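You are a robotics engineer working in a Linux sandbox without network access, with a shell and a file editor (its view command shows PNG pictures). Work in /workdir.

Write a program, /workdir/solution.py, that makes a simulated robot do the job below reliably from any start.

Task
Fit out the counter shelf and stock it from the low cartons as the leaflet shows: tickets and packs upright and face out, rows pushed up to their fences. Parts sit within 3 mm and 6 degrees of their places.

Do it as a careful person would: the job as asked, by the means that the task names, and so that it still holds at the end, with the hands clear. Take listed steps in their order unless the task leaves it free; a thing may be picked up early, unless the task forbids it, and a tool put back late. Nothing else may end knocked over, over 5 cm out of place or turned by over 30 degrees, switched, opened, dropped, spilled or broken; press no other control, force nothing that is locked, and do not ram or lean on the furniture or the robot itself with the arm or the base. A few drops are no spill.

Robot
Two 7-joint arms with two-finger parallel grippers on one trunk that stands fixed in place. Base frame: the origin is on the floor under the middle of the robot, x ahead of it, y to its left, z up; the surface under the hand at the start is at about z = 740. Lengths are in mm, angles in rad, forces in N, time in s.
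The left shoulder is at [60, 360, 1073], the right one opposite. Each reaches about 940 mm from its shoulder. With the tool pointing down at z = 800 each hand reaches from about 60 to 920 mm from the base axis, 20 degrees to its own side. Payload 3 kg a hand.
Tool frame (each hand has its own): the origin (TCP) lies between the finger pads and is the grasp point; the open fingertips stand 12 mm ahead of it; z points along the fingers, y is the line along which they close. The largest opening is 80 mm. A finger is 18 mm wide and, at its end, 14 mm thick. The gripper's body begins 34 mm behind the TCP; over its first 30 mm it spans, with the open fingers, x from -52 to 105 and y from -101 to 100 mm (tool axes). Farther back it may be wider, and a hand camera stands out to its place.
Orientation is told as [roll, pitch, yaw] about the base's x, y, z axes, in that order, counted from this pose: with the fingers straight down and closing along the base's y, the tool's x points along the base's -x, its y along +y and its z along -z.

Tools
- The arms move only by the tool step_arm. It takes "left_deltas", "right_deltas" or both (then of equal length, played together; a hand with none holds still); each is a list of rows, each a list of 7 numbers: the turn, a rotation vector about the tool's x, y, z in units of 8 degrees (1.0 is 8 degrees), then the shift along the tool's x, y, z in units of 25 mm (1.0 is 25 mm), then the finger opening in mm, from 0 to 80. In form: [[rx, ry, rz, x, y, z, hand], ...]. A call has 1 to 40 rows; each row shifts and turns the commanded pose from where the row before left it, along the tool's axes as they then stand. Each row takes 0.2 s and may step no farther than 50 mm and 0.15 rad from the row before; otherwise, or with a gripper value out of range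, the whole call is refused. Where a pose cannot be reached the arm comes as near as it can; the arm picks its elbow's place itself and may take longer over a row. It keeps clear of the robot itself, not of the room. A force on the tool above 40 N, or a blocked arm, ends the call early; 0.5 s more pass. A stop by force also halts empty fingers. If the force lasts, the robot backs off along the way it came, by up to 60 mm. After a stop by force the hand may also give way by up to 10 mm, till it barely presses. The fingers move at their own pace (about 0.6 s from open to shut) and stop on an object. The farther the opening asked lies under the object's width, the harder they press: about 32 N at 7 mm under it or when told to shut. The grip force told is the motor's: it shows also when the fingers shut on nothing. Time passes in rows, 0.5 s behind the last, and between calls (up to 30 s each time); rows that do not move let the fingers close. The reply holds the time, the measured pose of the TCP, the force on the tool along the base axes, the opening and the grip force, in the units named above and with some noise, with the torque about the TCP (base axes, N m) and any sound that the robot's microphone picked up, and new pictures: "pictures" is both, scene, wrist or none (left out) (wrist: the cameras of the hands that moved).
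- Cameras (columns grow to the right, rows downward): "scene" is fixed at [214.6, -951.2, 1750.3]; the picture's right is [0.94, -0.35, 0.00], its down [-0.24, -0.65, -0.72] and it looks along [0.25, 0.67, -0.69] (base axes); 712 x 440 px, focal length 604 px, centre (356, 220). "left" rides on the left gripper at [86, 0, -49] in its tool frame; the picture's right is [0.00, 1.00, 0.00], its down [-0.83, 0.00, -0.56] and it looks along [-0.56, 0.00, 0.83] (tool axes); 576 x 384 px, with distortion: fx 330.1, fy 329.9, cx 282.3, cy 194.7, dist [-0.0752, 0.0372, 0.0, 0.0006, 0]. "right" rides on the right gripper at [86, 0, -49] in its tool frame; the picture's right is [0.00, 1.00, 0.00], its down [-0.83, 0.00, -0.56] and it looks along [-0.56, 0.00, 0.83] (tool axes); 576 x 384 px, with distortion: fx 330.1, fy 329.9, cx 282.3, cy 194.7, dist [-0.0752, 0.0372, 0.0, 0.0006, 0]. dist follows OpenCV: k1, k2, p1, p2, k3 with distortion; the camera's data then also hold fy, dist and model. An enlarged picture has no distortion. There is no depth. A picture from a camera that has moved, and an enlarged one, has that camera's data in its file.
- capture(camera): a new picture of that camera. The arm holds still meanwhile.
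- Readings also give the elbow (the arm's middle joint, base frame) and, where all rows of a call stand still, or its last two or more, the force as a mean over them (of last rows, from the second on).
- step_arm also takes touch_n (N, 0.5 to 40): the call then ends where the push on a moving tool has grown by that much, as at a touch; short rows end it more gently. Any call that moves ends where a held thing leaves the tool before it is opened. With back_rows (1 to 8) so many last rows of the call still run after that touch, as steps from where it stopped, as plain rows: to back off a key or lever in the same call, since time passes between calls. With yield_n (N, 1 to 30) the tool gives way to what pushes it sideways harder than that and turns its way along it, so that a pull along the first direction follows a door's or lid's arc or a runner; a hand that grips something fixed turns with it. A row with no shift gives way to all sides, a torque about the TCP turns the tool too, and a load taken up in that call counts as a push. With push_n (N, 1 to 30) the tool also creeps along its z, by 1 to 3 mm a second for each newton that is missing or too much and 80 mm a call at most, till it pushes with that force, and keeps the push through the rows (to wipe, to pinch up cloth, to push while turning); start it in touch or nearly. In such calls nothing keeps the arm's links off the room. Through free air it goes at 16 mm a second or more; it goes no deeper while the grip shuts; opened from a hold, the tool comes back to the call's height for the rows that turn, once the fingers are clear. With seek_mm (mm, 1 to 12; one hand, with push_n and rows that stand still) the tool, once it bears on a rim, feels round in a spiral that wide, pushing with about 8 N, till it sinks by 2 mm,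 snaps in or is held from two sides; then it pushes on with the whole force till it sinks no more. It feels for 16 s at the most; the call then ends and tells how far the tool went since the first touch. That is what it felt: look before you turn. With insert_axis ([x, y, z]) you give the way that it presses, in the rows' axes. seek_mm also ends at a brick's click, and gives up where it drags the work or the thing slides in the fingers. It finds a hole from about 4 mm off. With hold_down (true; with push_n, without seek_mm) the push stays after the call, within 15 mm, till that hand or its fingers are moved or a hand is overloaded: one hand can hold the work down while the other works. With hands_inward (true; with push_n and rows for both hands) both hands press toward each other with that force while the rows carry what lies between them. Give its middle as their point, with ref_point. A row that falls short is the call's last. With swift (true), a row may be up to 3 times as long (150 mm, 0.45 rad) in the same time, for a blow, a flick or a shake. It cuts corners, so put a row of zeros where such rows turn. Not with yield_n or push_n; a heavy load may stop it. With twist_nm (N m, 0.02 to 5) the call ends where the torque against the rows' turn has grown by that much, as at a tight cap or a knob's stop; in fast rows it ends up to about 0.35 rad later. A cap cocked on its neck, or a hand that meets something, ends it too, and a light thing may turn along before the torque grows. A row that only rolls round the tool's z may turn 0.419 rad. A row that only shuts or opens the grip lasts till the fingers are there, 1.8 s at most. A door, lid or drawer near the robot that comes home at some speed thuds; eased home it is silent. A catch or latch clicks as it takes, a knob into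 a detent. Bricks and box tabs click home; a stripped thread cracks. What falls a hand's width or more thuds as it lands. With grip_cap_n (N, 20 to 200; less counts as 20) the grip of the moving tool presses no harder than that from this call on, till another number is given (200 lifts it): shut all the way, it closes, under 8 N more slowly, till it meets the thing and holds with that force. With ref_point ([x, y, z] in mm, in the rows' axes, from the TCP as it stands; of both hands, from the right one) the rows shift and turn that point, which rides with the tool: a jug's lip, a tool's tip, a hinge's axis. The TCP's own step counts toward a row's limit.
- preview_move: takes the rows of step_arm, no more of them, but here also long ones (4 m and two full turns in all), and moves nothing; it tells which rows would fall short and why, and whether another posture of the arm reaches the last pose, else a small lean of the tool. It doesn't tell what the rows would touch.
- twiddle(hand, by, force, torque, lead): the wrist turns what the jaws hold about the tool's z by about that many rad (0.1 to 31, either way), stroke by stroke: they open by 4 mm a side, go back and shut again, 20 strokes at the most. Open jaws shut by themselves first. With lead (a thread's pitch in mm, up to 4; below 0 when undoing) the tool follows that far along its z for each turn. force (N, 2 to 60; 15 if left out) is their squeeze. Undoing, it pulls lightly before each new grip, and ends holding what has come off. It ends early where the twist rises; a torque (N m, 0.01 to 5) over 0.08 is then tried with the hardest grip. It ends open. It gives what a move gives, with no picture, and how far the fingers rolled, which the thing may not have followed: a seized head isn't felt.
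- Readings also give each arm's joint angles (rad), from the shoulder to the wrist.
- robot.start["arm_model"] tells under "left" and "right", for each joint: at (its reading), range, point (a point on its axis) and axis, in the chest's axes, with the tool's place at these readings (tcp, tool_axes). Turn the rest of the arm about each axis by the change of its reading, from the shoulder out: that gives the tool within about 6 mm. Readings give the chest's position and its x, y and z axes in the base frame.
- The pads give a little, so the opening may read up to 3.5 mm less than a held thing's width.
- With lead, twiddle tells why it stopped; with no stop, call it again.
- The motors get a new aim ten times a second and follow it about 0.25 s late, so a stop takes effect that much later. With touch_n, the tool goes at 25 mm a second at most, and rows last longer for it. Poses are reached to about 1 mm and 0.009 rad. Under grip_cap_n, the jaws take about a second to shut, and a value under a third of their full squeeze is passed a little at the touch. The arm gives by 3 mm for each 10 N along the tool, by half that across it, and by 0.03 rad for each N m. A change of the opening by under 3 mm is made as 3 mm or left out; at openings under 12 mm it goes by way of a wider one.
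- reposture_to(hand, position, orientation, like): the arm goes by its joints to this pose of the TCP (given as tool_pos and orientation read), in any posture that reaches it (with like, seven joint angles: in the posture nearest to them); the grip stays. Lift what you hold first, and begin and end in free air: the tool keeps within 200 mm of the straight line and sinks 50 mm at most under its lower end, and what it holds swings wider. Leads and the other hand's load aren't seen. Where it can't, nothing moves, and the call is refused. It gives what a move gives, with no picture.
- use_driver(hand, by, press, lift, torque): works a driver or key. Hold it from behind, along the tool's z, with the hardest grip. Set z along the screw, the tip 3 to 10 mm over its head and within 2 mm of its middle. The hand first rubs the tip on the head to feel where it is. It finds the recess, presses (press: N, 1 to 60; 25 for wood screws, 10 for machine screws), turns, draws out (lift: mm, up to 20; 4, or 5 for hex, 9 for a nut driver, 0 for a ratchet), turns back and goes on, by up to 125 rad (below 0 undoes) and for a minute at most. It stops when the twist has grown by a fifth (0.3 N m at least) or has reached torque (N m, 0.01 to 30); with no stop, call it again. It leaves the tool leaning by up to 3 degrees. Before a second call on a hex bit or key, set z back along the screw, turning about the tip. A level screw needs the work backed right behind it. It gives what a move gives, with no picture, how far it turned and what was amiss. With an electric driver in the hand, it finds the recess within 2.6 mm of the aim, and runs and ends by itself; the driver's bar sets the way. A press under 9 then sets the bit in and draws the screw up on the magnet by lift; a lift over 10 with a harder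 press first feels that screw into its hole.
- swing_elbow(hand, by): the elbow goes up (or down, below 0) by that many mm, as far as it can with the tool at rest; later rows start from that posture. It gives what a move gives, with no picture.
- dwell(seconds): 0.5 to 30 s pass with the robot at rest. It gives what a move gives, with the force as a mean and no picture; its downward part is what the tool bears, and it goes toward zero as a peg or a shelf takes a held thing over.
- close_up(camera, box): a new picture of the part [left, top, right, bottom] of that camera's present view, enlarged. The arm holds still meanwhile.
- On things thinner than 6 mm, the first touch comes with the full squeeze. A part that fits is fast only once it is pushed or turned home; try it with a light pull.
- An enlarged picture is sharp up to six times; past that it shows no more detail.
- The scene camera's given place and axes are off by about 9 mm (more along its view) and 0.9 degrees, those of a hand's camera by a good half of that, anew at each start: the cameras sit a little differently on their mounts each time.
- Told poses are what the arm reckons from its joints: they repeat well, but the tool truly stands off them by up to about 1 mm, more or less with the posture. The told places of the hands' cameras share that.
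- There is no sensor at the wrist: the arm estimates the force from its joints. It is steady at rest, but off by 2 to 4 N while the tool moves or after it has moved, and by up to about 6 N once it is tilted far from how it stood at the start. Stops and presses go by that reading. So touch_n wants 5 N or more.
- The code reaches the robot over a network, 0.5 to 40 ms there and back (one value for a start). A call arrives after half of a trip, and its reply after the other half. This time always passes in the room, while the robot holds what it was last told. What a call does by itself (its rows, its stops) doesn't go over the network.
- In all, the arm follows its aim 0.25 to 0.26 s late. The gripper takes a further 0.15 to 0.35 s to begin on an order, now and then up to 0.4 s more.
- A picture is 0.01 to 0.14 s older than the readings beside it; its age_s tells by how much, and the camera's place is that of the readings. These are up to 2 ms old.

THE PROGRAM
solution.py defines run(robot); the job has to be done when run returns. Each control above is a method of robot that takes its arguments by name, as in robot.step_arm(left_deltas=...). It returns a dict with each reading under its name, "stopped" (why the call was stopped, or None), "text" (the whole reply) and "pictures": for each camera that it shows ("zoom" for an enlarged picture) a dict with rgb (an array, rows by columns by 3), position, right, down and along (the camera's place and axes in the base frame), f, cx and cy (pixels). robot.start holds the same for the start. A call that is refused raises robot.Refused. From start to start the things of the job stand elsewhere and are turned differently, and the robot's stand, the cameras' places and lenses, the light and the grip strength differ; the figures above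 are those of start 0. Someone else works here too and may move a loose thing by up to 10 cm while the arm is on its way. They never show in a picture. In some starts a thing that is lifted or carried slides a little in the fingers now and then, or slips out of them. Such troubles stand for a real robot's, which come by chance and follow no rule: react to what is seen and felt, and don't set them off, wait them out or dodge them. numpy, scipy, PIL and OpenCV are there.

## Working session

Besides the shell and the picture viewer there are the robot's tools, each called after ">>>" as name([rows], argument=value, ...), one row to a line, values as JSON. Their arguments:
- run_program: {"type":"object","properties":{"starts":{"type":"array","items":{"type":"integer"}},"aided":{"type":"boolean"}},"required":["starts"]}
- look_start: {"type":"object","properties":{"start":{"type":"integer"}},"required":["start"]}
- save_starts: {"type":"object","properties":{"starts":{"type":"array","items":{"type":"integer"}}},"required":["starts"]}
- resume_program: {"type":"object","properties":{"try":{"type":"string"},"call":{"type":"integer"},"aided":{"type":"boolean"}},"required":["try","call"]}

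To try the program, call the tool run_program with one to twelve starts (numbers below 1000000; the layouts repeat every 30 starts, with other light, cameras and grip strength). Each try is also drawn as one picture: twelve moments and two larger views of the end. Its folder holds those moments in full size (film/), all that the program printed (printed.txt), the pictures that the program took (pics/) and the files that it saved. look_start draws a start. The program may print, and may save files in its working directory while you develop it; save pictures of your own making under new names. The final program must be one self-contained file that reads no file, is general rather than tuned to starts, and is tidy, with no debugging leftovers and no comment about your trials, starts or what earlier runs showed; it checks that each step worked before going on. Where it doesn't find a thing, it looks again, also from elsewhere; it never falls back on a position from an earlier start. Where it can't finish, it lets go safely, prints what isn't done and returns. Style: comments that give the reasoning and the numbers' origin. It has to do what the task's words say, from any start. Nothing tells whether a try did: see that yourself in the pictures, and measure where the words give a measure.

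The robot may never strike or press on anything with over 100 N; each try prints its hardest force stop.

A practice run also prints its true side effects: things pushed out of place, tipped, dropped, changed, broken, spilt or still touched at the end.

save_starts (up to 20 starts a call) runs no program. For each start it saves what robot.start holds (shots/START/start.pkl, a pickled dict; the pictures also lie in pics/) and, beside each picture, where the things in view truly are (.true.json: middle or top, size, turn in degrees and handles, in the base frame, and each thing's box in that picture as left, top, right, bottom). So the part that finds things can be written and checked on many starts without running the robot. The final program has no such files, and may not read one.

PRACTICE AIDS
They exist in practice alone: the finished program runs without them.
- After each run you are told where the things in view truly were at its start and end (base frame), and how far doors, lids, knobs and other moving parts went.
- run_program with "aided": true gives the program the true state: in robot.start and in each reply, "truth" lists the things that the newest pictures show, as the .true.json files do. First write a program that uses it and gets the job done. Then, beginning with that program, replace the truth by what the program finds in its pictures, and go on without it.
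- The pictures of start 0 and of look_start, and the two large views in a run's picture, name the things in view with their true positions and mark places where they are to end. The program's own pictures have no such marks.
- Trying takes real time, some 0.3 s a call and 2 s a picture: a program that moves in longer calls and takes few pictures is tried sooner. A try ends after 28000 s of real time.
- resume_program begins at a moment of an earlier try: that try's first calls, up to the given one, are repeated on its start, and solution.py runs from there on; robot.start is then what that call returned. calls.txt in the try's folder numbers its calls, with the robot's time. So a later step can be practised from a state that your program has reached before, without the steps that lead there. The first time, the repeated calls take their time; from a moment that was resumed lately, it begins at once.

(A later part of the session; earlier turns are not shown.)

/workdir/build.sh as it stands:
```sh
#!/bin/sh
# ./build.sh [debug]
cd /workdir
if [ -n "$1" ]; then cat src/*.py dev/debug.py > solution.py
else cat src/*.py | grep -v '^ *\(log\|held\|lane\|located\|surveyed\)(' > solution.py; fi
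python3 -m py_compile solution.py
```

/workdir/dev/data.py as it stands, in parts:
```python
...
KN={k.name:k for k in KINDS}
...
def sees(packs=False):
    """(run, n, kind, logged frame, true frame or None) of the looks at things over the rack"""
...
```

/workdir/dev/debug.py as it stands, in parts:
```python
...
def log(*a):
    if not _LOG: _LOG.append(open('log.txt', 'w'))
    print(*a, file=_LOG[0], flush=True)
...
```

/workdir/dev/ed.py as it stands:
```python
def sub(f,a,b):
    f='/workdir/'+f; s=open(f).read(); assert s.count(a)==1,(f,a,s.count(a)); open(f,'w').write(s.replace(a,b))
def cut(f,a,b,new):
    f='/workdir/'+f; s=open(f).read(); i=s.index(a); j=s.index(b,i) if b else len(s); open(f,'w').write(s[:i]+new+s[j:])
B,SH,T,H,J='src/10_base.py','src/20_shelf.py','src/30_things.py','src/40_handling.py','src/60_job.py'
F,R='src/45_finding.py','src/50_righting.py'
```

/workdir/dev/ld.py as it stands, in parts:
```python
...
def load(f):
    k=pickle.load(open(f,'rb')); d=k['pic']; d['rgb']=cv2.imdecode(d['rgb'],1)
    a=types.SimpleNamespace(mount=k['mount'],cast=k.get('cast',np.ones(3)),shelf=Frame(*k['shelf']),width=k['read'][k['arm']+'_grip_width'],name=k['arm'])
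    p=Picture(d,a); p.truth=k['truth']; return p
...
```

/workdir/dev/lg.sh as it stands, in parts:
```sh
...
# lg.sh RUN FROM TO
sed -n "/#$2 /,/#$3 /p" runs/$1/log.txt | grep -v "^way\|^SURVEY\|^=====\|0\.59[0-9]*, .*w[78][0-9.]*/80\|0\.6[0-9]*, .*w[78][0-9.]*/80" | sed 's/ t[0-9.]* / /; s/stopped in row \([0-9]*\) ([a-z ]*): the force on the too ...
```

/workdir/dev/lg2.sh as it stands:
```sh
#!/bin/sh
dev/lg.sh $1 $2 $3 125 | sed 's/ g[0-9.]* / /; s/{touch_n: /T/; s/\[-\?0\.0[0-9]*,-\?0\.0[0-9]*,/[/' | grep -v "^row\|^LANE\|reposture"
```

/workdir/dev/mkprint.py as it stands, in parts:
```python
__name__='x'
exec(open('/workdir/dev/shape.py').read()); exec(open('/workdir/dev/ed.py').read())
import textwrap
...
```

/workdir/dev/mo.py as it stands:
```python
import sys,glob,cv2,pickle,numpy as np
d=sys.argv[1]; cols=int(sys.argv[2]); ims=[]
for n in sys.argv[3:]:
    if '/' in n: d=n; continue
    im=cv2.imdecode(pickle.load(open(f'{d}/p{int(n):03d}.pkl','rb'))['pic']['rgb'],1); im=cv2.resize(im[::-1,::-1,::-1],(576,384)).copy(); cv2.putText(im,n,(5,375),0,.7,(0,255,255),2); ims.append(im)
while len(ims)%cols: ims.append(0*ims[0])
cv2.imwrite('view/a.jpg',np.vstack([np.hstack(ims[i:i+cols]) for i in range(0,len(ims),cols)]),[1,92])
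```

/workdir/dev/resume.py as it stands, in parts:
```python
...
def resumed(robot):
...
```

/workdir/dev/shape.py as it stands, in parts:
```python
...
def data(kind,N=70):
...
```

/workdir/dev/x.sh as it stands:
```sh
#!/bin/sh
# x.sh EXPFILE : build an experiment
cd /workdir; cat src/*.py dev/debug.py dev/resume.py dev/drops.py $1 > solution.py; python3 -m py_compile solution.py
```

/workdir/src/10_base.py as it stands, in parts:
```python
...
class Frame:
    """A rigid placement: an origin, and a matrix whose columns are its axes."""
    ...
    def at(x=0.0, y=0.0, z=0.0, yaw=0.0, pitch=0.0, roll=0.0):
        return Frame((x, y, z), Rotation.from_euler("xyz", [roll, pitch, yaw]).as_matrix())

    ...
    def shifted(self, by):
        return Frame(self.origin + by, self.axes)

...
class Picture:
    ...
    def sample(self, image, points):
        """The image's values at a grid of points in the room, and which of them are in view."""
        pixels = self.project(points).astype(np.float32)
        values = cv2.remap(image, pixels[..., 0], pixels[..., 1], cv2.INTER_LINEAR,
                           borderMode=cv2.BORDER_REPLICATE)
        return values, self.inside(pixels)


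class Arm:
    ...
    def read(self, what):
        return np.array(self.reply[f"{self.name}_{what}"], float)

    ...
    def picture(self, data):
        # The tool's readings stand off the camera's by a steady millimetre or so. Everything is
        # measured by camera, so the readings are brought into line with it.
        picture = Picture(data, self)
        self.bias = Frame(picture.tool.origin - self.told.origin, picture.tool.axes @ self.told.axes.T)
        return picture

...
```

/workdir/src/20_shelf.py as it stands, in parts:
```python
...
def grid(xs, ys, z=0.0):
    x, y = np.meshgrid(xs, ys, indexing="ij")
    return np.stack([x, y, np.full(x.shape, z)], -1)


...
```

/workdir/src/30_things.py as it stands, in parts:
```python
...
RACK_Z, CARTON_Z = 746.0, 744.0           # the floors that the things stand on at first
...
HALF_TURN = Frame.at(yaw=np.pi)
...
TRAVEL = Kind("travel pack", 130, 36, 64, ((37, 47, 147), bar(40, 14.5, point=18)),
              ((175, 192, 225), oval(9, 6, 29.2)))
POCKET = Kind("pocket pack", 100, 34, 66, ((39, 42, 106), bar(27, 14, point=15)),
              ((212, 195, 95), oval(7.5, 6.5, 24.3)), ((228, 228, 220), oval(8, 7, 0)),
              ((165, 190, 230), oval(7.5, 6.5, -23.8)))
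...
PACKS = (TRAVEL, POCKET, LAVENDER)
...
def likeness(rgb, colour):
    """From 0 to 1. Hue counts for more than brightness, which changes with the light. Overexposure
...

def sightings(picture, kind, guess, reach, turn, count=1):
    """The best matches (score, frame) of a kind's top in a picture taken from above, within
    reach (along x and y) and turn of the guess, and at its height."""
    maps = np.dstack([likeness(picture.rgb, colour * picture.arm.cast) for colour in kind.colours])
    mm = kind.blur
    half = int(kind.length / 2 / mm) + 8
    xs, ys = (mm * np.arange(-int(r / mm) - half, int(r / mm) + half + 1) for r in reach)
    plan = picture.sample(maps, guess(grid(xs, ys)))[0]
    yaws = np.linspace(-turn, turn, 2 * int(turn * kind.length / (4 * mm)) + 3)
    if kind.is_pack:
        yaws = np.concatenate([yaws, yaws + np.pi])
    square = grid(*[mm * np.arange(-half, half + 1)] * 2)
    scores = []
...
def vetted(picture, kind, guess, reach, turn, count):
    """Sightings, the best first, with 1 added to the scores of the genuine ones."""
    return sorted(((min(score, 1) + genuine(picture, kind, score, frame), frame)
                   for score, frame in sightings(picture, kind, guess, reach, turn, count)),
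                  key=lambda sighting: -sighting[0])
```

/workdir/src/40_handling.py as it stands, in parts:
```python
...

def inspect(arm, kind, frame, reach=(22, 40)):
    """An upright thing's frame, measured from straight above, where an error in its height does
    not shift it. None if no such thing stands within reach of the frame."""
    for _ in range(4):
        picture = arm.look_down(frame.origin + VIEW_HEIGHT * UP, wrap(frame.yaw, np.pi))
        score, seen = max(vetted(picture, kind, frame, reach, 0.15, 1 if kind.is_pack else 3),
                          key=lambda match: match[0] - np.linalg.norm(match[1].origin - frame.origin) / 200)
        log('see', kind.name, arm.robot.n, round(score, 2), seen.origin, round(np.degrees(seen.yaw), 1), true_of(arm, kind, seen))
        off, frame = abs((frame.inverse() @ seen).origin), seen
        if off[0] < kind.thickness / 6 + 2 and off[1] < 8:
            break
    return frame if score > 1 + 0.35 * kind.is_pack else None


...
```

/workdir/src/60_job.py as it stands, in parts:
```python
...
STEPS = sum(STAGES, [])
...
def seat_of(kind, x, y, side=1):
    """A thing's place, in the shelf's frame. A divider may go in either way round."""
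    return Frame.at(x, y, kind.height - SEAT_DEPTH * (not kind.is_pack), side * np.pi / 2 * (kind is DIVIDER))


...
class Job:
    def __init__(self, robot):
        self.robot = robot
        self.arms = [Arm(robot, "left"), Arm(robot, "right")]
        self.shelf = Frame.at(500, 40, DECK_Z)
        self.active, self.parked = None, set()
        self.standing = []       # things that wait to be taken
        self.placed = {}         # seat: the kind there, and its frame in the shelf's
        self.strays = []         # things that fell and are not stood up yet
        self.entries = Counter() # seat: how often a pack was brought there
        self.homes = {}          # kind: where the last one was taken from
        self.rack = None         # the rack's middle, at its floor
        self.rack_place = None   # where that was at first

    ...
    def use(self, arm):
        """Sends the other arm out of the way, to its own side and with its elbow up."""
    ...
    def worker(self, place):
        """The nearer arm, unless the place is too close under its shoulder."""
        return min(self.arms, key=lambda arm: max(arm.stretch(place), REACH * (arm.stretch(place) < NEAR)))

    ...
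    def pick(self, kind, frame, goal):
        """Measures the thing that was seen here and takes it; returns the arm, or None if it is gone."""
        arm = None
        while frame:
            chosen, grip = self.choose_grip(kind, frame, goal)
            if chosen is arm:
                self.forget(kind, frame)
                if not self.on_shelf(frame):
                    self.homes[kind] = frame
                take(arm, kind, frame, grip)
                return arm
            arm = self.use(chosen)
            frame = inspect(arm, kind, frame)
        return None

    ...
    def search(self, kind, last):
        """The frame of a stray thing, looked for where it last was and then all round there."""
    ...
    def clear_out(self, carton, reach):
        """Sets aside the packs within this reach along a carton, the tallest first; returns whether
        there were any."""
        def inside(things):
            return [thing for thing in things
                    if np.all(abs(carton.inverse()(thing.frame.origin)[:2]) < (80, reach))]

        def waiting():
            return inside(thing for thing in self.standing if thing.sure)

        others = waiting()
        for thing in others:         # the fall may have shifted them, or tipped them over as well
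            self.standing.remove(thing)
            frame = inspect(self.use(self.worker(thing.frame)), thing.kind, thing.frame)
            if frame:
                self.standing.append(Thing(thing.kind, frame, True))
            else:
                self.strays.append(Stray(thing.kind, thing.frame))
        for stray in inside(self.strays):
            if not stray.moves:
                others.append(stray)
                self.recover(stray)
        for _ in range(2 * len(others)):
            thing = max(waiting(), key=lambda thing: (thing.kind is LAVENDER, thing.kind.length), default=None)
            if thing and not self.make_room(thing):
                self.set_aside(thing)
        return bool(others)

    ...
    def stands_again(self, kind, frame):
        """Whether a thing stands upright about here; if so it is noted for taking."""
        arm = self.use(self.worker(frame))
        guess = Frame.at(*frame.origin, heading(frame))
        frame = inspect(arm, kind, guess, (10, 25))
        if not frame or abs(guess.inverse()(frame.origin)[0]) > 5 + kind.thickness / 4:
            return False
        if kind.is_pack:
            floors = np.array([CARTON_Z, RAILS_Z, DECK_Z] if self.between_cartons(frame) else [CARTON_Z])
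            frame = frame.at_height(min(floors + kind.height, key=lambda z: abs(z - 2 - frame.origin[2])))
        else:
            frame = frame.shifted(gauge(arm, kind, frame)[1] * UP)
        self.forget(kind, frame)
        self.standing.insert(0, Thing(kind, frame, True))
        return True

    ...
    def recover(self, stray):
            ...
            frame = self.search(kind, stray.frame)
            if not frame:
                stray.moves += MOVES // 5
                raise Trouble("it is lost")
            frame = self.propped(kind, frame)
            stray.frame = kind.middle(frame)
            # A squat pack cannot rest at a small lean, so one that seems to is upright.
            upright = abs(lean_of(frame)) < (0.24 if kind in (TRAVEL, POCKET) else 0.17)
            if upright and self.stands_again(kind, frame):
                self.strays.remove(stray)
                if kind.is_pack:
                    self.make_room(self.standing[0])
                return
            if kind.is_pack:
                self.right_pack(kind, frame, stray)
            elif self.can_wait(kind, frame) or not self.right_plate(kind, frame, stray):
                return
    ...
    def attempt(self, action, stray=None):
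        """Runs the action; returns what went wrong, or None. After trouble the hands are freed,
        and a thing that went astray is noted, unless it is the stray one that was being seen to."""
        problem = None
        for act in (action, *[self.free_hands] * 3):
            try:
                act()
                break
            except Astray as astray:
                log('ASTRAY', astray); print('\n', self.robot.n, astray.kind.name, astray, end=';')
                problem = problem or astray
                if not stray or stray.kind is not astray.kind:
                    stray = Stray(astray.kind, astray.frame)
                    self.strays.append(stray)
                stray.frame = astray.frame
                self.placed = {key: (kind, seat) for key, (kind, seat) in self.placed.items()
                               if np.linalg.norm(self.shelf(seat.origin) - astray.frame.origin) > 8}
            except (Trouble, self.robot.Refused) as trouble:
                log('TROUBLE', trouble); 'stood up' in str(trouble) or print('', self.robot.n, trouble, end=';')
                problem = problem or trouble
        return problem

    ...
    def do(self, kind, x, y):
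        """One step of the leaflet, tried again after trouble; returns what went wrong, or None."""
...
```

View /workdir/view/a.jpg

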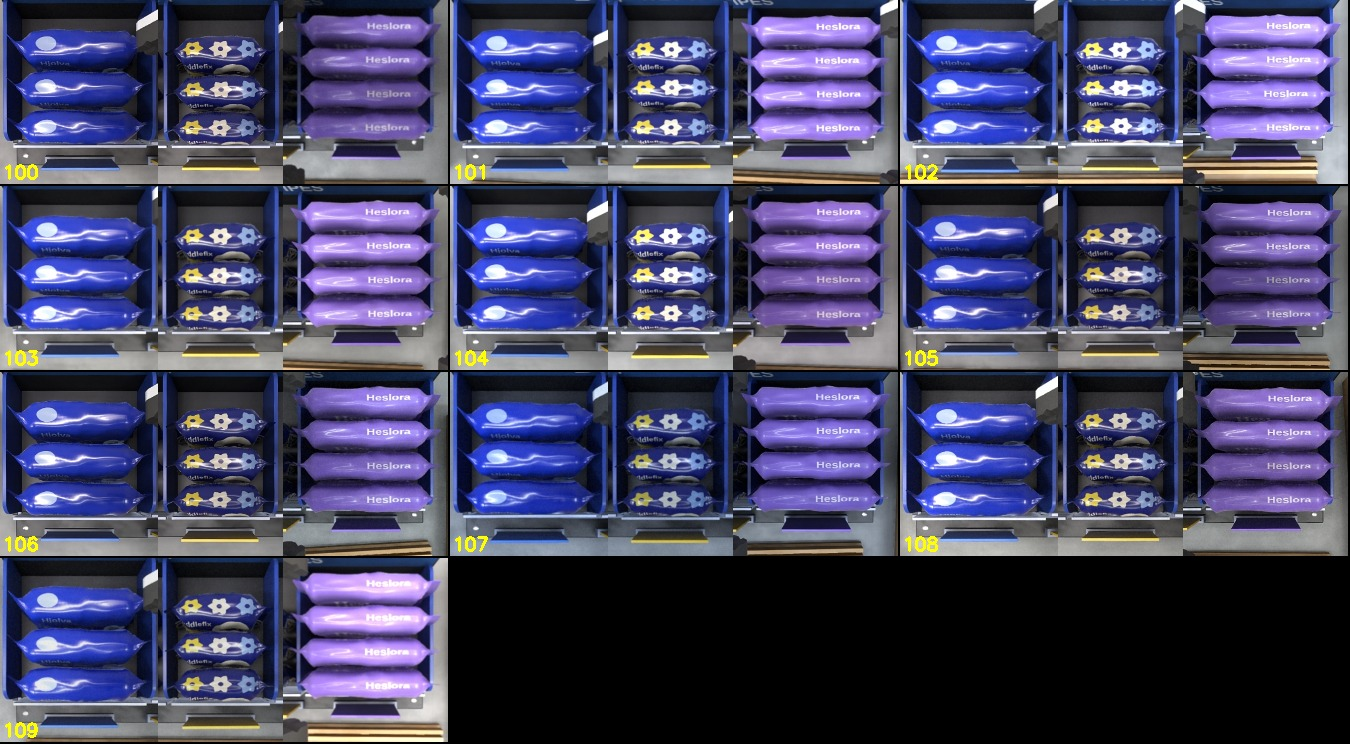

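```bash
cd /workdir; sed -n 266,270p runs/069_start102/calls.txt | cut -c1-200; cat runs/069*/log.txt | python3 -c "
import sys,re,numpy as np
L=sys.stdin.readlines()
for k in ('travel','pocket','lavender','divider','long','short','blue','yellow','purple'):
    s=[float(re.search(r' \d+ (-?[\d.]+) \[',l)[1]) for l in L if l.startswith('see '+k)]; print(k,len(s),sorted(s)[:5])
print('row',sorted(float(l.split()[2]) for l in L if l.startswith('row'))[:6])
g=np.array([l.split()[-2:] for l in L if l.startswith('GAUGE')],float); print(g.min(0),g.max(0))
print('gauge',sorted(float(l.split()[2]) for l in L if l.startswith('placed') and len(l.split())>2)[:5])
"
```

```text
266 519.7 s step_arm
267 520.9 s step_arm
268 522.8 s step_arm
269 524.2 s step_arm
270 527.9 s step_arm
travel 35 [1.44, 1.45, 1.54, 1.55, 1.55]
pocket 30 [1.36, 1.5, 1.51, 1.52, 1.52]
lavender 46 [1.4, 1.48, 1.5, 1.51, 1.51]
divider 40 [1.51, 1.51, 1.52, 1.52, 1.53]
long 21 [1.51, 1.53, 1.55, 1.57, 1.59]
short 11 [1.76, 1.78, 1.78, 1.78, 1.78]
blue 14 [1.67, 1.67, 1.68, 1.7, 1.7]
yellow 15 [1.45, 1.55, 1.55, 1.55, 1.58]
purple 23 [0.33, 0.34, 0.36, 1.66, 1.68]
row [0.33, 0.33, 0.34, 0.35, 0.35, 0.36]
[-5.5 -2. ] [4.5 2. ]
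gauge [0.06, 0.066, 0.067, 0.07, 0.075]
```

```bash
cd /workdir; cat dev/ev20.py; grep "^see \(pocket\|lavender\|travel\) pack [0-9]* 1\.\([0-3]\|4 \|4[0-2]\)" runs/06[3-9]*/log.txt | cut -c6-60
```

```text
# packs: close looks and rows, old against new
exec(open('/workdir/dev/data.py').read())
from multiprocessing import Pool
cv2.setNumThreads(1)
def one(a):
    d,n,k,f,old=a; k=KN[k]; p=load(d,n); sc,g=sightings(p,k,f,(22,40),.15)[0]
    oth=max(sightings(p,o,g.shifted(UP*(o.height-k.height)),(12,16),.1)[0][0] for o in PACKS if o is not k); off=f.inverse()@g
    return f"{d[14:17]}_{d.split('start')[1]}:{n}",k.name,old,sc,sc-oth,abs(off.origin[0]),abs(off.origin[1]),abs(off.yaw)
if __name__=='__main__':
    U=[(d,n,k.name,f,sc) for d,n,k,f,sc,tr in sees(True) if sc>.3 and (not sys.argv[1:] or d[14:17] in sys.argv[1:])]
    with Pool(2) as P: R=P.map(one,U)
    for k in PACKS: print(k.name,*np.percentile([r[2:] for r in R if r[1]==k.name],[0,10,50,100],axis=0).T)
    print([(r[0],r[1][:3],np.round(r[2:],2)) for r in R if r[3]<.42 or r[4]<.1 or r[6]>2 or r[7]>.1])
067_start1057/log.txt:see pocket pack 361 1.42 [ 533.  
067_start18/log.txt:see travel pack 311 1.41 [492.93 44
067_start18/log.txt:see lavender pack 397 1.4 [556.45 4
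067_start19/log.txt:see pocket pack 321 1.42 [ 572.53 -
067_start19/log.txt:see lavender pack 411 1.42 [ 509.96
068_start1037/log.txt:see lavender pack 506 1.4 [492.01
068_start1037/log.txt:see lavender pack 508 1.39 [492.6
068_start1037/log.txt:see lavender pack 537 1.36 [582.2
068_start1037/log.txt:see lavender pack 539 1.29 [581.7
068_start1037/log.txt:see lavender pack 541 1.33 [582.1
069_start100/log.txt:see pocket pack 306 1.36 [ 456.39 
069_start100/log.txt:see lavender pack 396 1.4 [ 393.71
```

```bash
cd /workdir; python3 dev/mo.py runs/069_start100 2 306 396; cat > /tmp/v.py <<'E'
exec(open('/workdir/dev/data.py').read())
for d,n,k,f,sc,tr in sees(True):
    if ('069_start100' in d and k is not TRAVEL) or ('067_start1057' in d and n==361):
        p=load(d,n); s,g=sightings(p,k,f,(22,40),.15)[0]
        maps=np.dstack([likeness(p.rgb,c*p.arm.cast) for c in k.colours])
        parts=(p.sample(maps,g(k.grid))[0]*k.kernels).sum((0,1))*len(k.colours)
        print(n,k.name,round(s,2),parts,'flip',round(float(np.vdot(p.sample(maps,(g@HALF_TURN)(k.grid))[0],k.kernels)),2),p.arm.cast)
E
python3 /tmp/v.py; sed -n "/^def sees/,/^def /p" dev/data.py
```

```text
361 pocket pack 0.42 [0.31 0.35 0.61 0.43] flip 0.23 [1.15 1.   0.93]
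306 pocket pack 0.36 [0.25 0.36 0.5  0.31] flip 0.18 [1.01 1.   1.  ]
322 pocket pack 0.6 [0.5  0.57 0.79 0.52] flip 0.32 [1.06 1.   0.97]
342 pocket pack 0.54 [0.45 0.53 0.69 0.51] flip 0.28 [1.06 1.   0.97]
366 lavender pack 0.59 [0.7  0.48] flip 0.33 [1.06 1.   0.97]
382 lavender pack 0.59 [0.65 0.52] flip 0.29 [1.01 1.   1.  ]
396 lavender pack 0.4 [0.41 0.38] flip 0.17 [1.01 1.   1.  ]
412 lavender pack 0.5 [0.53 0.47] flip 0.22 [1.01 1.   1.  ]
def sees(packs=False):
    """(run, n, kind, logged frame, true frame or None) of the looks at things over the rack"""
    out=[]
    for d in sorted(glob.glob('/workdir/runs/*')):
        if int(d.split('/')[-1][:3])<46 or not os.path.exists(d+'/p028.pkl') or not os.path.exists(d+'/p004.pkl'): continue
        s=int(d.split('start')[1]); t=open(d+'/log.txt').read()
        if 'SURVEY divider' not in t[:12000]: continue
        if int(d.split('/')[-1][:3])<63: t=t.split('ASTRAY')[0] if 'MOVE gap' in t else t
        for m in re.finditer(r'^see (\w+ ?\w*) (\d+) (\S+) \[(.*?)\] (\S+)',t,re.M):
            k=KN[m[1]]
            if k.is_pack!=packs: continue
            f=Frame.at(*map(float,m[4].split()),np.radians(float(m[5])))
            tr=[g for kk,g in truth0(s) if kk is k and np.all(abs(g.inverse()(f.origin))<[7,4,3])]
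            out.append((d,int(m[2]),k,f,float(m[3]),tr[0] if tr else None))
    return out
def gauges():
```

View /workdir/view/a.jpg

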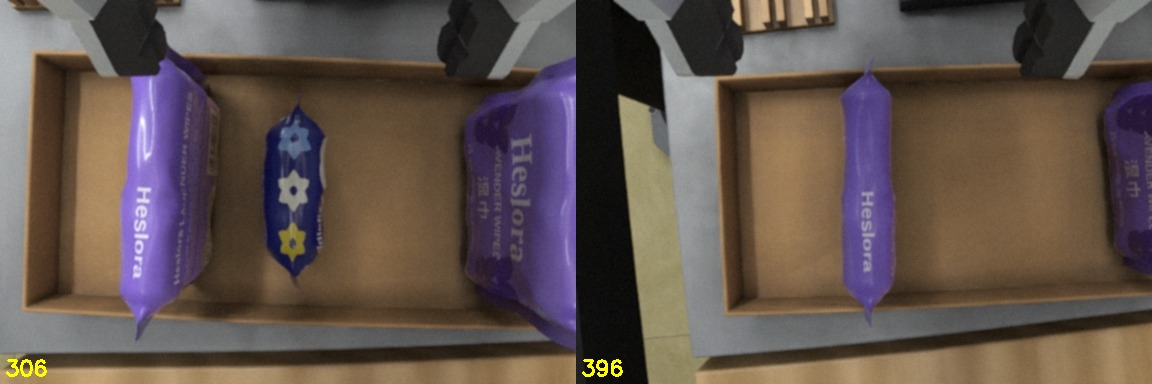

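```bash
cd /workdir; python3 - <<'E'
exec(open('dev/ed.py').read())
sub(T,'''def sightings(''','''def lighting(picture, kind, frame, reach):
    """The share of full light that a pack about here stands in, since the arm may shade it. Every
    pack has pale print on its top, which reads 200 or more in full light."""
    xs, ys = (np.linspace(-1, 1, 60) * (size / 2 + r / 4) for size, r in zip((kind.thickness - 12, 70), reach))
    return np.clip(np.percentile(picture.sample(picture.grey, frame(grid(xs, ys)))[0], 99) / 200, 0.5, 1)


def sightings(''')
sub(T,'''    maps = np.dstack([likeness(picture.rgb, colour * picture.arm.cast) for colour in kind.colours])
    mm = kind.blur''','''    rgb = picture.rgb / float(lighting(picture, kind, guess, reach) if kind in PACKS else 1)
    maps = np.dstack([likeness(rgb, colour * picture.arm.cast) for colour in kind.colours])
    mm = kind.blur''')
E
python3 dev/ev20.py 063 067 069 | cut -c1-900; cat dev/ev18.py | head -30; sed -n "/^def survey_pics/,\$p" dev/data.py
```

```text
travel pack [0.52 0.6  1.57 1.71] [0.41 0.55 0.64 0.71] [0.19 0.31 0.4  0.48] [0.   0.   0.02 0.62] [0.   0.   0.02 0.17] [0.   0.   0.   0.02]
pocket pack [0.51 0.55 1.54 1.64] [0.46 0.53 0.57 0.68] [0.25 0.27 0.31 0.39] [0.   0.   0.01 0.12] [0.   0.   0.01 0.11] [0.   0.   0.   0.01]
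lavender pack [0.43 0.56 1.55 1.64] [0.4  0.51 0.57 0.64] [0.28 0.37 0.43 0.5 ] [0.   0.   0.01 0.1 ] [0.   0.   0.01 0.23] [0. 0. 0. 0.]
[('067_18:311', 'tra', array([1.41, 0.41, 0.19, 0.03, 0.02, 0.  ])), ('067_18:397', 'lav', array([1.4 , 0.4 , 0.28, 0.01, 0.04, 0.  ]))]
# the plates' survey, offline
exec(open('/workdir/dev/data.py').read())
from multiprocessing import Pool
import time
cv2.setNumThreads(1)
def surveyed(j): pass
def one(a):
    s,d=a; P=[load(d,n) for n in survey_pics(d)]; t0=time.time()
    job=Job.__new__(Job); job.shelf=P[0].arm.shelf; job.placed={}; job.standing=[]; job.strays=[]; job.rack_place=None; job.rack=(job.shelf@Frame([RACK_X,0,0])).at_height(RACK_Z)
    arm=types.SimpleNamespace(side=1,look_down=lambda *a:P.pop(0)); job.nearest=lambda *a:arm; job.use=lambda a:a
    SC={}; v=globals()['vetted0']
    def vet(*a):
        r=v(*a); SC.update({id(f):(sc,f) for sc,f in r}); return r
    globals()['vetted']=vet
    job.survey(False,(0,0)); out=[]; lo=9
    for k,f,sure in job.standing:
        ok=any(kk is k and np.all(abs(t.inverse()(f.origin))<[7,7,3]) for kk,t in truth0(s)); sc=SC[id(f)][0]
        if ok: lo=min(lo,sc)
        if ok!=sure or ok!=(sc>1): out.append(f"{k.name[:3]}{'+' if ok else '-'}{'S' if sure else ''}{sc:.2f}")
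    miss=[kk.name for kk,t in truth0(s) if not kk.is_pack and not any(k is kk and np.all(abs(t.inverse()(f.origin))<[7,7,3]) for k,f,_ in job.standing)]
    return f"{s} n{len(job.standing)} lo{lo:.2f} {' '.join(out)} {miss or ''} {time.time()-t0:.0f}s"
vetted0=vetted
if __name__=='__main__':
    S=[(s,d) for s,d in surveys().items() if not sys.argv[1:] or str(s) in sys.argv[1:]]
    with Pool(2) as P: print(*P.map(one,S,1),sep=' | ')
def survey_pics(d):
    t=open(d+'/log.txt').read(); t=t[:t.index('SURVEY')]
    return [int(n) for n in re.findall(r"#(\d+) .*'pictures'",t)][-2:]
```

```bash
cd /workdir; python3 dev/mo.py runs/067_start18 2 311 397; cat > /tmp/v.py <<'E'
# scores of packs that truly do not stand (from the recovery pictures), seen from above
exec(open('/workdir/dev/data.py').read())
from multiprocessing import Pool
cv2.setNumThreads(1)
def one(f):
    L=pickle.load(open(f,'rb')); k=KN[L['kind']]; t=L['truth']; d=os.path.dirname(f); n=int(f[-7:-3])
    if not k.is_pack or not t or t['tilt']<10: return None
    try: p=load(d,n-8)
    except Exception: return None
    if p.arm.cast is None: p.arm.cast=np.ones(3)
    if np.linalg.norm((p.eye-t['centre'])[:2])>60: return None
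    g=Frame.at(*t['centre'][:2],CARTON_Z+k.height,np.radians(t['yaw']+90))
    return k.name[:3],t['tilt'],round(float(vetted(p,k,g,(22,40),.15,1)[0][0]),2)
if __name__=='__main__':
    with Pool(2) as P: R=[r for r in P.map(one,sorted(glob.glob('/workdir/runs/*/loc*.pk'))) if r]
    for k in ('tra','poc','lav'): print(k,sorted((r[1:] for r in R if r[0]==k),key=lambda r:-r[1])[:14])
E
python3 /tmp/v.py
```

```text
tra [(21, 1.47), (27, 1.42), (90, 1.39), (90, 1.38), (90, 1.38), (90, 1.38), (32, 1.36), (90, 1.34), (90, 1.33), (90, 1.33), (90, 1.32), (90, 1.32), (56, 1.31), (90, 1.31)]
poc [(22, 1.46), (22, 1.44), (25, 1.4), (23, 1.37), (90, 1.2), (90, 1.2), (90, 0.16), (90, 0.15), (46, 0.14), (90, 0.14), (90, 0.14), (90, 0.14), (90, 0.14), (90, 0.14)]
lav [(13, 1.45), (21, 1.36), (90, 1.32), (90, 1.31), (90, 1.31), (90, 1.28), (90, 1.23), (90, 1.22)]
```

View /workdir/view/a.jpg

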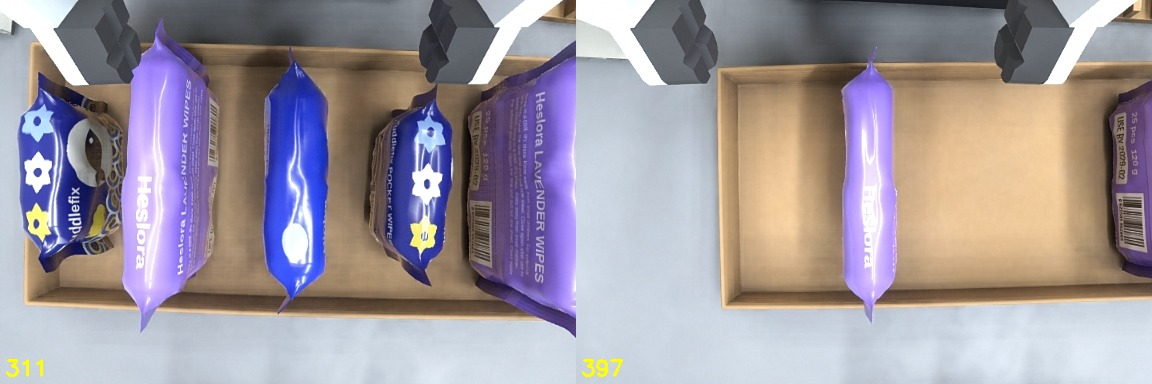

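```bash
cd /workdir; grep -n "inspect(" src/*.py; python3 - <<'E'
exec(open('dev/ed.py').read())
sub(H,'''def inspect(arm, kind, frame, reach=(22, 40)):
    """An upright thing's frame, measured from straight above, where an error in its height does
    not shift it. None if no such thing stands within reach of the frame."""''','''def inspect(arm, kind, frame, faint, reach=(22, 40)):
    """An upright thing's frame, measured from straight above, where an error in its height does
    not shift it. None if no such thing stands within reach of the frame. A pack that lies matches
    faintly too, by up to about 0.35, so a faint match counts only if that is asked for."""''')
sub(H,'score > 1 + 0.35 * kind.is_pack else','score > 1 + 0.35 * (kind.is_pack and not faint) else')
sub(J,'frame = inspect(arm, kind, frame)\n','frame = inspect(arm, kind, frame, kind in self.faint)\n')
sub(J,'''            frame = inspect(self.use(self.worker(thing.frame)), thing.kind, thing.frame)
''','''            frame = inspect(self.use(self.worker(thing.frame)), thing.kind, thing.frame, thing.kind in self.faint)
''')
sub(J,'''        frame = inspect(arm, kind, guess, (10, 25))
''','''        frame = inspect(arm, kind, guess, kind in self.faint, (10, 25))
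''')
sub(J,'''            if upright and self.stands_again(kind, frame):''','''            if upright and not stray.handled:      # it never fell, so its top is hard to make out in this light
                self.faint.add(kind)
            if upright and self.stands_again(kind, frame):''')
sub(J,'''        self.homes = {} ''','''        self.faint = set()       # kinds whose tops match only faintly in this light
        self.homes = {} ''')
E
grep -n "no longer stands\|Stray(" src/*.py
```

```text
src/40_handling.py:28:def inspect(arm, kind, frame, reach=(22, 40)):
src/60_job.py:166:            frame = inspect(arm, kind, frame)
src/60_job.py:259:            frame = inspect(self.use(self.worker(thing.frame)), thing.kind, thing.frame)
src/60_job.py:438:        frame = inspect(arm, kind, guess, (10, 25))
src/60_job.py:195:        raise Astray("it no longer stands where it was", kind, gone[0])
src/60_job.py:242:            raise Astray("it no longer stands where it was", kind, frame)
src/60_job.py:264:                self.strays.append(Stray(thing.kind, thing.frame))
src/60_job.py:695:                    stray = Stray(astray.kind, astray.frame)
```

```bash
cd /workdir; python3 - <<'E'
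exec(open('dev/ed.py').read())
sub(J,'''            if upright and not stray.handled:      # it never fell, so its top is hard to make out in this light
                self.faint.add(kind)
''','')
sub(J,'''        frame = inspect(arm, kind, guess, kind in self.faint, (10, 25))
''','''        frame = inspect(arm, kind, guess, kind in self.faint, (10, 25))
        if not frame and kind.is_pack:       # from the sides it was seen upright, so it may be the light
            frame = inspect(arm, kind, guess, True, (10, 25))
            if frame:
                self.faint.add(kind)
''')
# incidents are reported in the final program too
sub(J,'''                log('ASTRAY', astray); print('\\n', self.robot.n, astray.kind.name, astray, end=';')
''','''                log('ASTRAY', astray); print('\\n', self.robot.n, end=' ')
                print(f"Seeing to the {astray.kind.name}: {astray}")
''')
sub(J,'''                log('TROUBLE', trouble); 'stood up' in str(trouble) or print('', self.robot.n, trouble, end=';')
''','''                log('TROUBLE', trouble); print('', self.robot.n, end=' ')
                print(f"Setback: {trouble}")
''')
E
sed -i "s/print(f' L{n}:t{t\[\"tilt\"\] if t else None}'+('?' if not t or/print(f' L{n}'+(f':t{t[\"tilt\"]}' if t else '')+('?' if t and/" dev/debug.py; grep -n "print(f' L" dev/debug.py
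cat > dev/exp19.py <<'E'
RESUME=('067_start1037',269)
_stand=stand; _n=[0]
def stand(arm,place,*a):
    _n[0]+=1
    return _stand(arm,place.shifted([0,{4:-5,8:-5,11:5}.get(_n[0],0),0]),*a)
_v=vetted
def vetted(p,k,*a): return [(s-.3*(k is POCKET and s>1.3),f) for s,f in _v(p,k,*a)]
def run(robot):
    job=resumed(robot)
    job.placed={(x,y):(k,seat_of(k,x,y)) for k,x,y in STEPS[:10]}
    for kind,x,y in STEPS[10:]:
        p=job.do(kind,x,y)
        if p: print('FAILED',p); break
    job.use(None)
E
dev/x.sh dev/exp19.py
```

```text
59:    log(msg); print(f' L{n}'+(f':t{t["tilt"]}' if t else '')+('?' if t and np.linalg.norm(f.origin-t['centre'])>9 else ''),end='')
```

>>> resume_program(try="067_start1037", call=269, aided=true)

```text
start 1037: the program ran to its end; ended at 1340 s after 358 calls; force stops 0; side effects: none; picture: runs/070_start1037/film.png
truly, at the start (base frame, mm): lane divider middle [464.0, 173.0, 774.0], turned -89.0 degrees; lane divider middle [467.0, -27.0, 774.0], turned -89.0 degrees; lane divider middle [495.0, 173.0, 774.0], turned -89.0 degrees; lane divider middle [498.0, -27.0, 774.0], turned -89.0 degrees; long front fence middle [432.0, 221.0, 767.0], turned -89.0 degrees; blue price ticket middle [405.0, -53.0, 771.0], turned -89.0 degrees; short front fence middle [434.0, 72.0, 767.0], turned -89.0 degrees; yellow price ticket middle [401.0, 197.0, 771.0], turned -89.0 degrees; long front fence middle [436.0, -77.0, 767.0], turned -89.0 degrees; purple price ticket middle [403.0, 72.0, 771.0], turned -89.0 degrees; lavender wipes pack middle [494.0, 404.0, 787.0], turned -82.0 degrees; pocket wipes pack middle [557.0, 411.0, 777.0], turned -86.0 degrees; travel wipes pack middle [619.0, 418.0, 776.0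], turned -83.0 degrees; lavender wipes pack middle [682.0, 424.0, 787.0], turned 95.0 degrees; pocket wipes pack middle [744.0, 431.0, 777.0], turned -82.0 degrees; travel wipes pack middle [493.0, -279.0, 776.0], turned -90.0 degrees
truly, at the end (base frame, mm): lane divider middle [642.0, 106.0, 784.0], turned 0.0 degrees; lane divider middle [642.0, -156.0, 784.0], turned -180.0 degrees; lane divider middle [641.0, 254.0, 784.0], turned 0.0 degrees; lane divider middle [642.0, -4.0, 784.0], turned -180.0 degrees; long front fence middle [564.0, 180.0, 777.0], turned -90.0 degrees; blue price ticket middle [539.0, 181.0, 782.0], turned -90.0 degrees; short front fence middle [564.0, 51.0, 777.0], turned -90.0 degrees; yellow price ticket middle [540.0, 51.0, 781.0], turned -90.0 degrees; long front fence middle [564.0, -80.0, 777.0], turned -90.0 degrees; purple price ticket middle [540.0, -80.0, 781.0], turned -90.0 degrees; lavender wipes pack middle [584.0, -81.0, 811.0], turned -90.0 degrees; pocket wipes pack middle [618.0, 53.0, 801.0], turned -91.0 degrees; travel wipes pack middle [658.0, 180.0, 800.0], turned -90.0 degrees; lavender wipes pack middle [614.0, -80.0, 811.0], turned -90.0 degrees; pocket wipes pack middle [652.0, 54.0, 801.0], turned -91.0 degrees; travel wipes pack middle [584.0, 181.0, 800.0], turned -90.0 degrees
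truly, parts that move: teal sample box left lid wing turns from 90 (shut) to 0 (open) degrees: 0 at the start, 0 to 0 on the way, 0 at the end

 391 Seeing to the pocket pack: it no longer stands where it was
 L404:t0 498 Setback: something is in the way where it is to stand

 504 Seeing to the lavender pack: it was put back
 L517:t0 570 Setback: something is in the way where it is to stand

 576 Seeing to the lavender pack: it was put back
 L589:t0
```

```bash
cd /workdir; sed -n "/L404/,/===== lavender/p" runs/070_start1037/log.txt | grep "^=====\|^row\|^touch\|push_n\|^LANE\|^pushed" | sed 's/ t[0-9.]* / /; s/ g[0-9.]* / /; s/, /,/g' | cut -c1-110; python3 - <<'E'
import pickle,glob
last=None
for d in ('067_start1037',):
  for p in sorted(glob.glob(f'/workdir/runs/{d}/p[0-9]*.pkl')):
    P=pickle.load(open(p,'rb'))
    for t in P['truth'] or []:
        if t['name'][:4]=='lane' and t['centre'][1]<-140 and (t['centre'],t['tilt'])!=last: last=t['centre'],t['tilt']; print(p[-8:],last)
    if p.endswith(('269.pkl','413.pkl')): print(P['arm'],P['shelf'][0])
E
```

```text
touch [ 0.87 -0.28  0.37]
touch [-0.25  0.4   0.57]
row 434 0.53 [-0.63  1.54  0.  ] -0.4
LANE []
===== pocket pack 51.0 0.0
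touch [-0.07 -0.24 -0.13]
row 458 0.53 [-0.31  0.04  0.  ] -0.5
row 458 0.51 [-0.26  1.26  0.  ] 0.2
LANE [('poc',[68.7,-1.0,32.9],-90.0,0)]
pushed [ 0.29 -0.23  0.74]
row 464 0.53 [0.77 0.19 0.  ] 0.0
row 464 0.5 [-0.29  1.23  0.  ] 0.1
LANE [('poc',[52.7,-1.1,32.9],-90.0,0)]
===== pocket pack 85.0 0.0
touch [ 1.21 -1.31  0.67]
row 478 0.53 [ 1.36 -0.56  0.  ] -0.1
row 478 0.52 [2.09 0.25 0.  ] 0.5
row 480 0.53 [-1.01  1.16  0.  ] -0.1
LANE [('poc',[52.7,-1.1,32.9],-90.0,0),('poc',[103.7,-1.0,32.9],-90.0,0)]
pushed [ 0.57 -0.26  0.53]
row 486 0.52 [ 0.76 -0.5   0.  ] -0.4
row 486 0.51 [ 1.45 -0.03  0.  ] 0.1
row 488 0.54 [-0.95  1.36  0.  ] -0.1
LANE [('poc',[52.7,-1.1,32.9],-90.0,0),('poc',[86.7,-1.0,32.9],-90.0,0)]
===== lavender pack 15.0 -130.0
p100.pkl ([635.0, -154.0, 810.0], 0)
p106.pkl ([642.0, -154.0, 784.0], 0)
right [567.66475138  51.23328069 767.62890577]
left [566.30749908  51.1069816  768.12751851]
```

```bash
cd /workdir; ./build.sh; rm -rf src_bak4; cp -r src src_bak4; grep -n "[^.]log(\|true_of\|robot\.n\b\|print(\|open(" solution.py; awk 'length>116' solution.py
```

```text
2169:                print(f"Seeing to the {astray.kind.name}: {astray}")
2178:                print(f"Setback: {trouble}")
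2217:                print(f"Not done: the {kind.name} at ({x:.0f}, {y:.0f}) on the shelf:",
```

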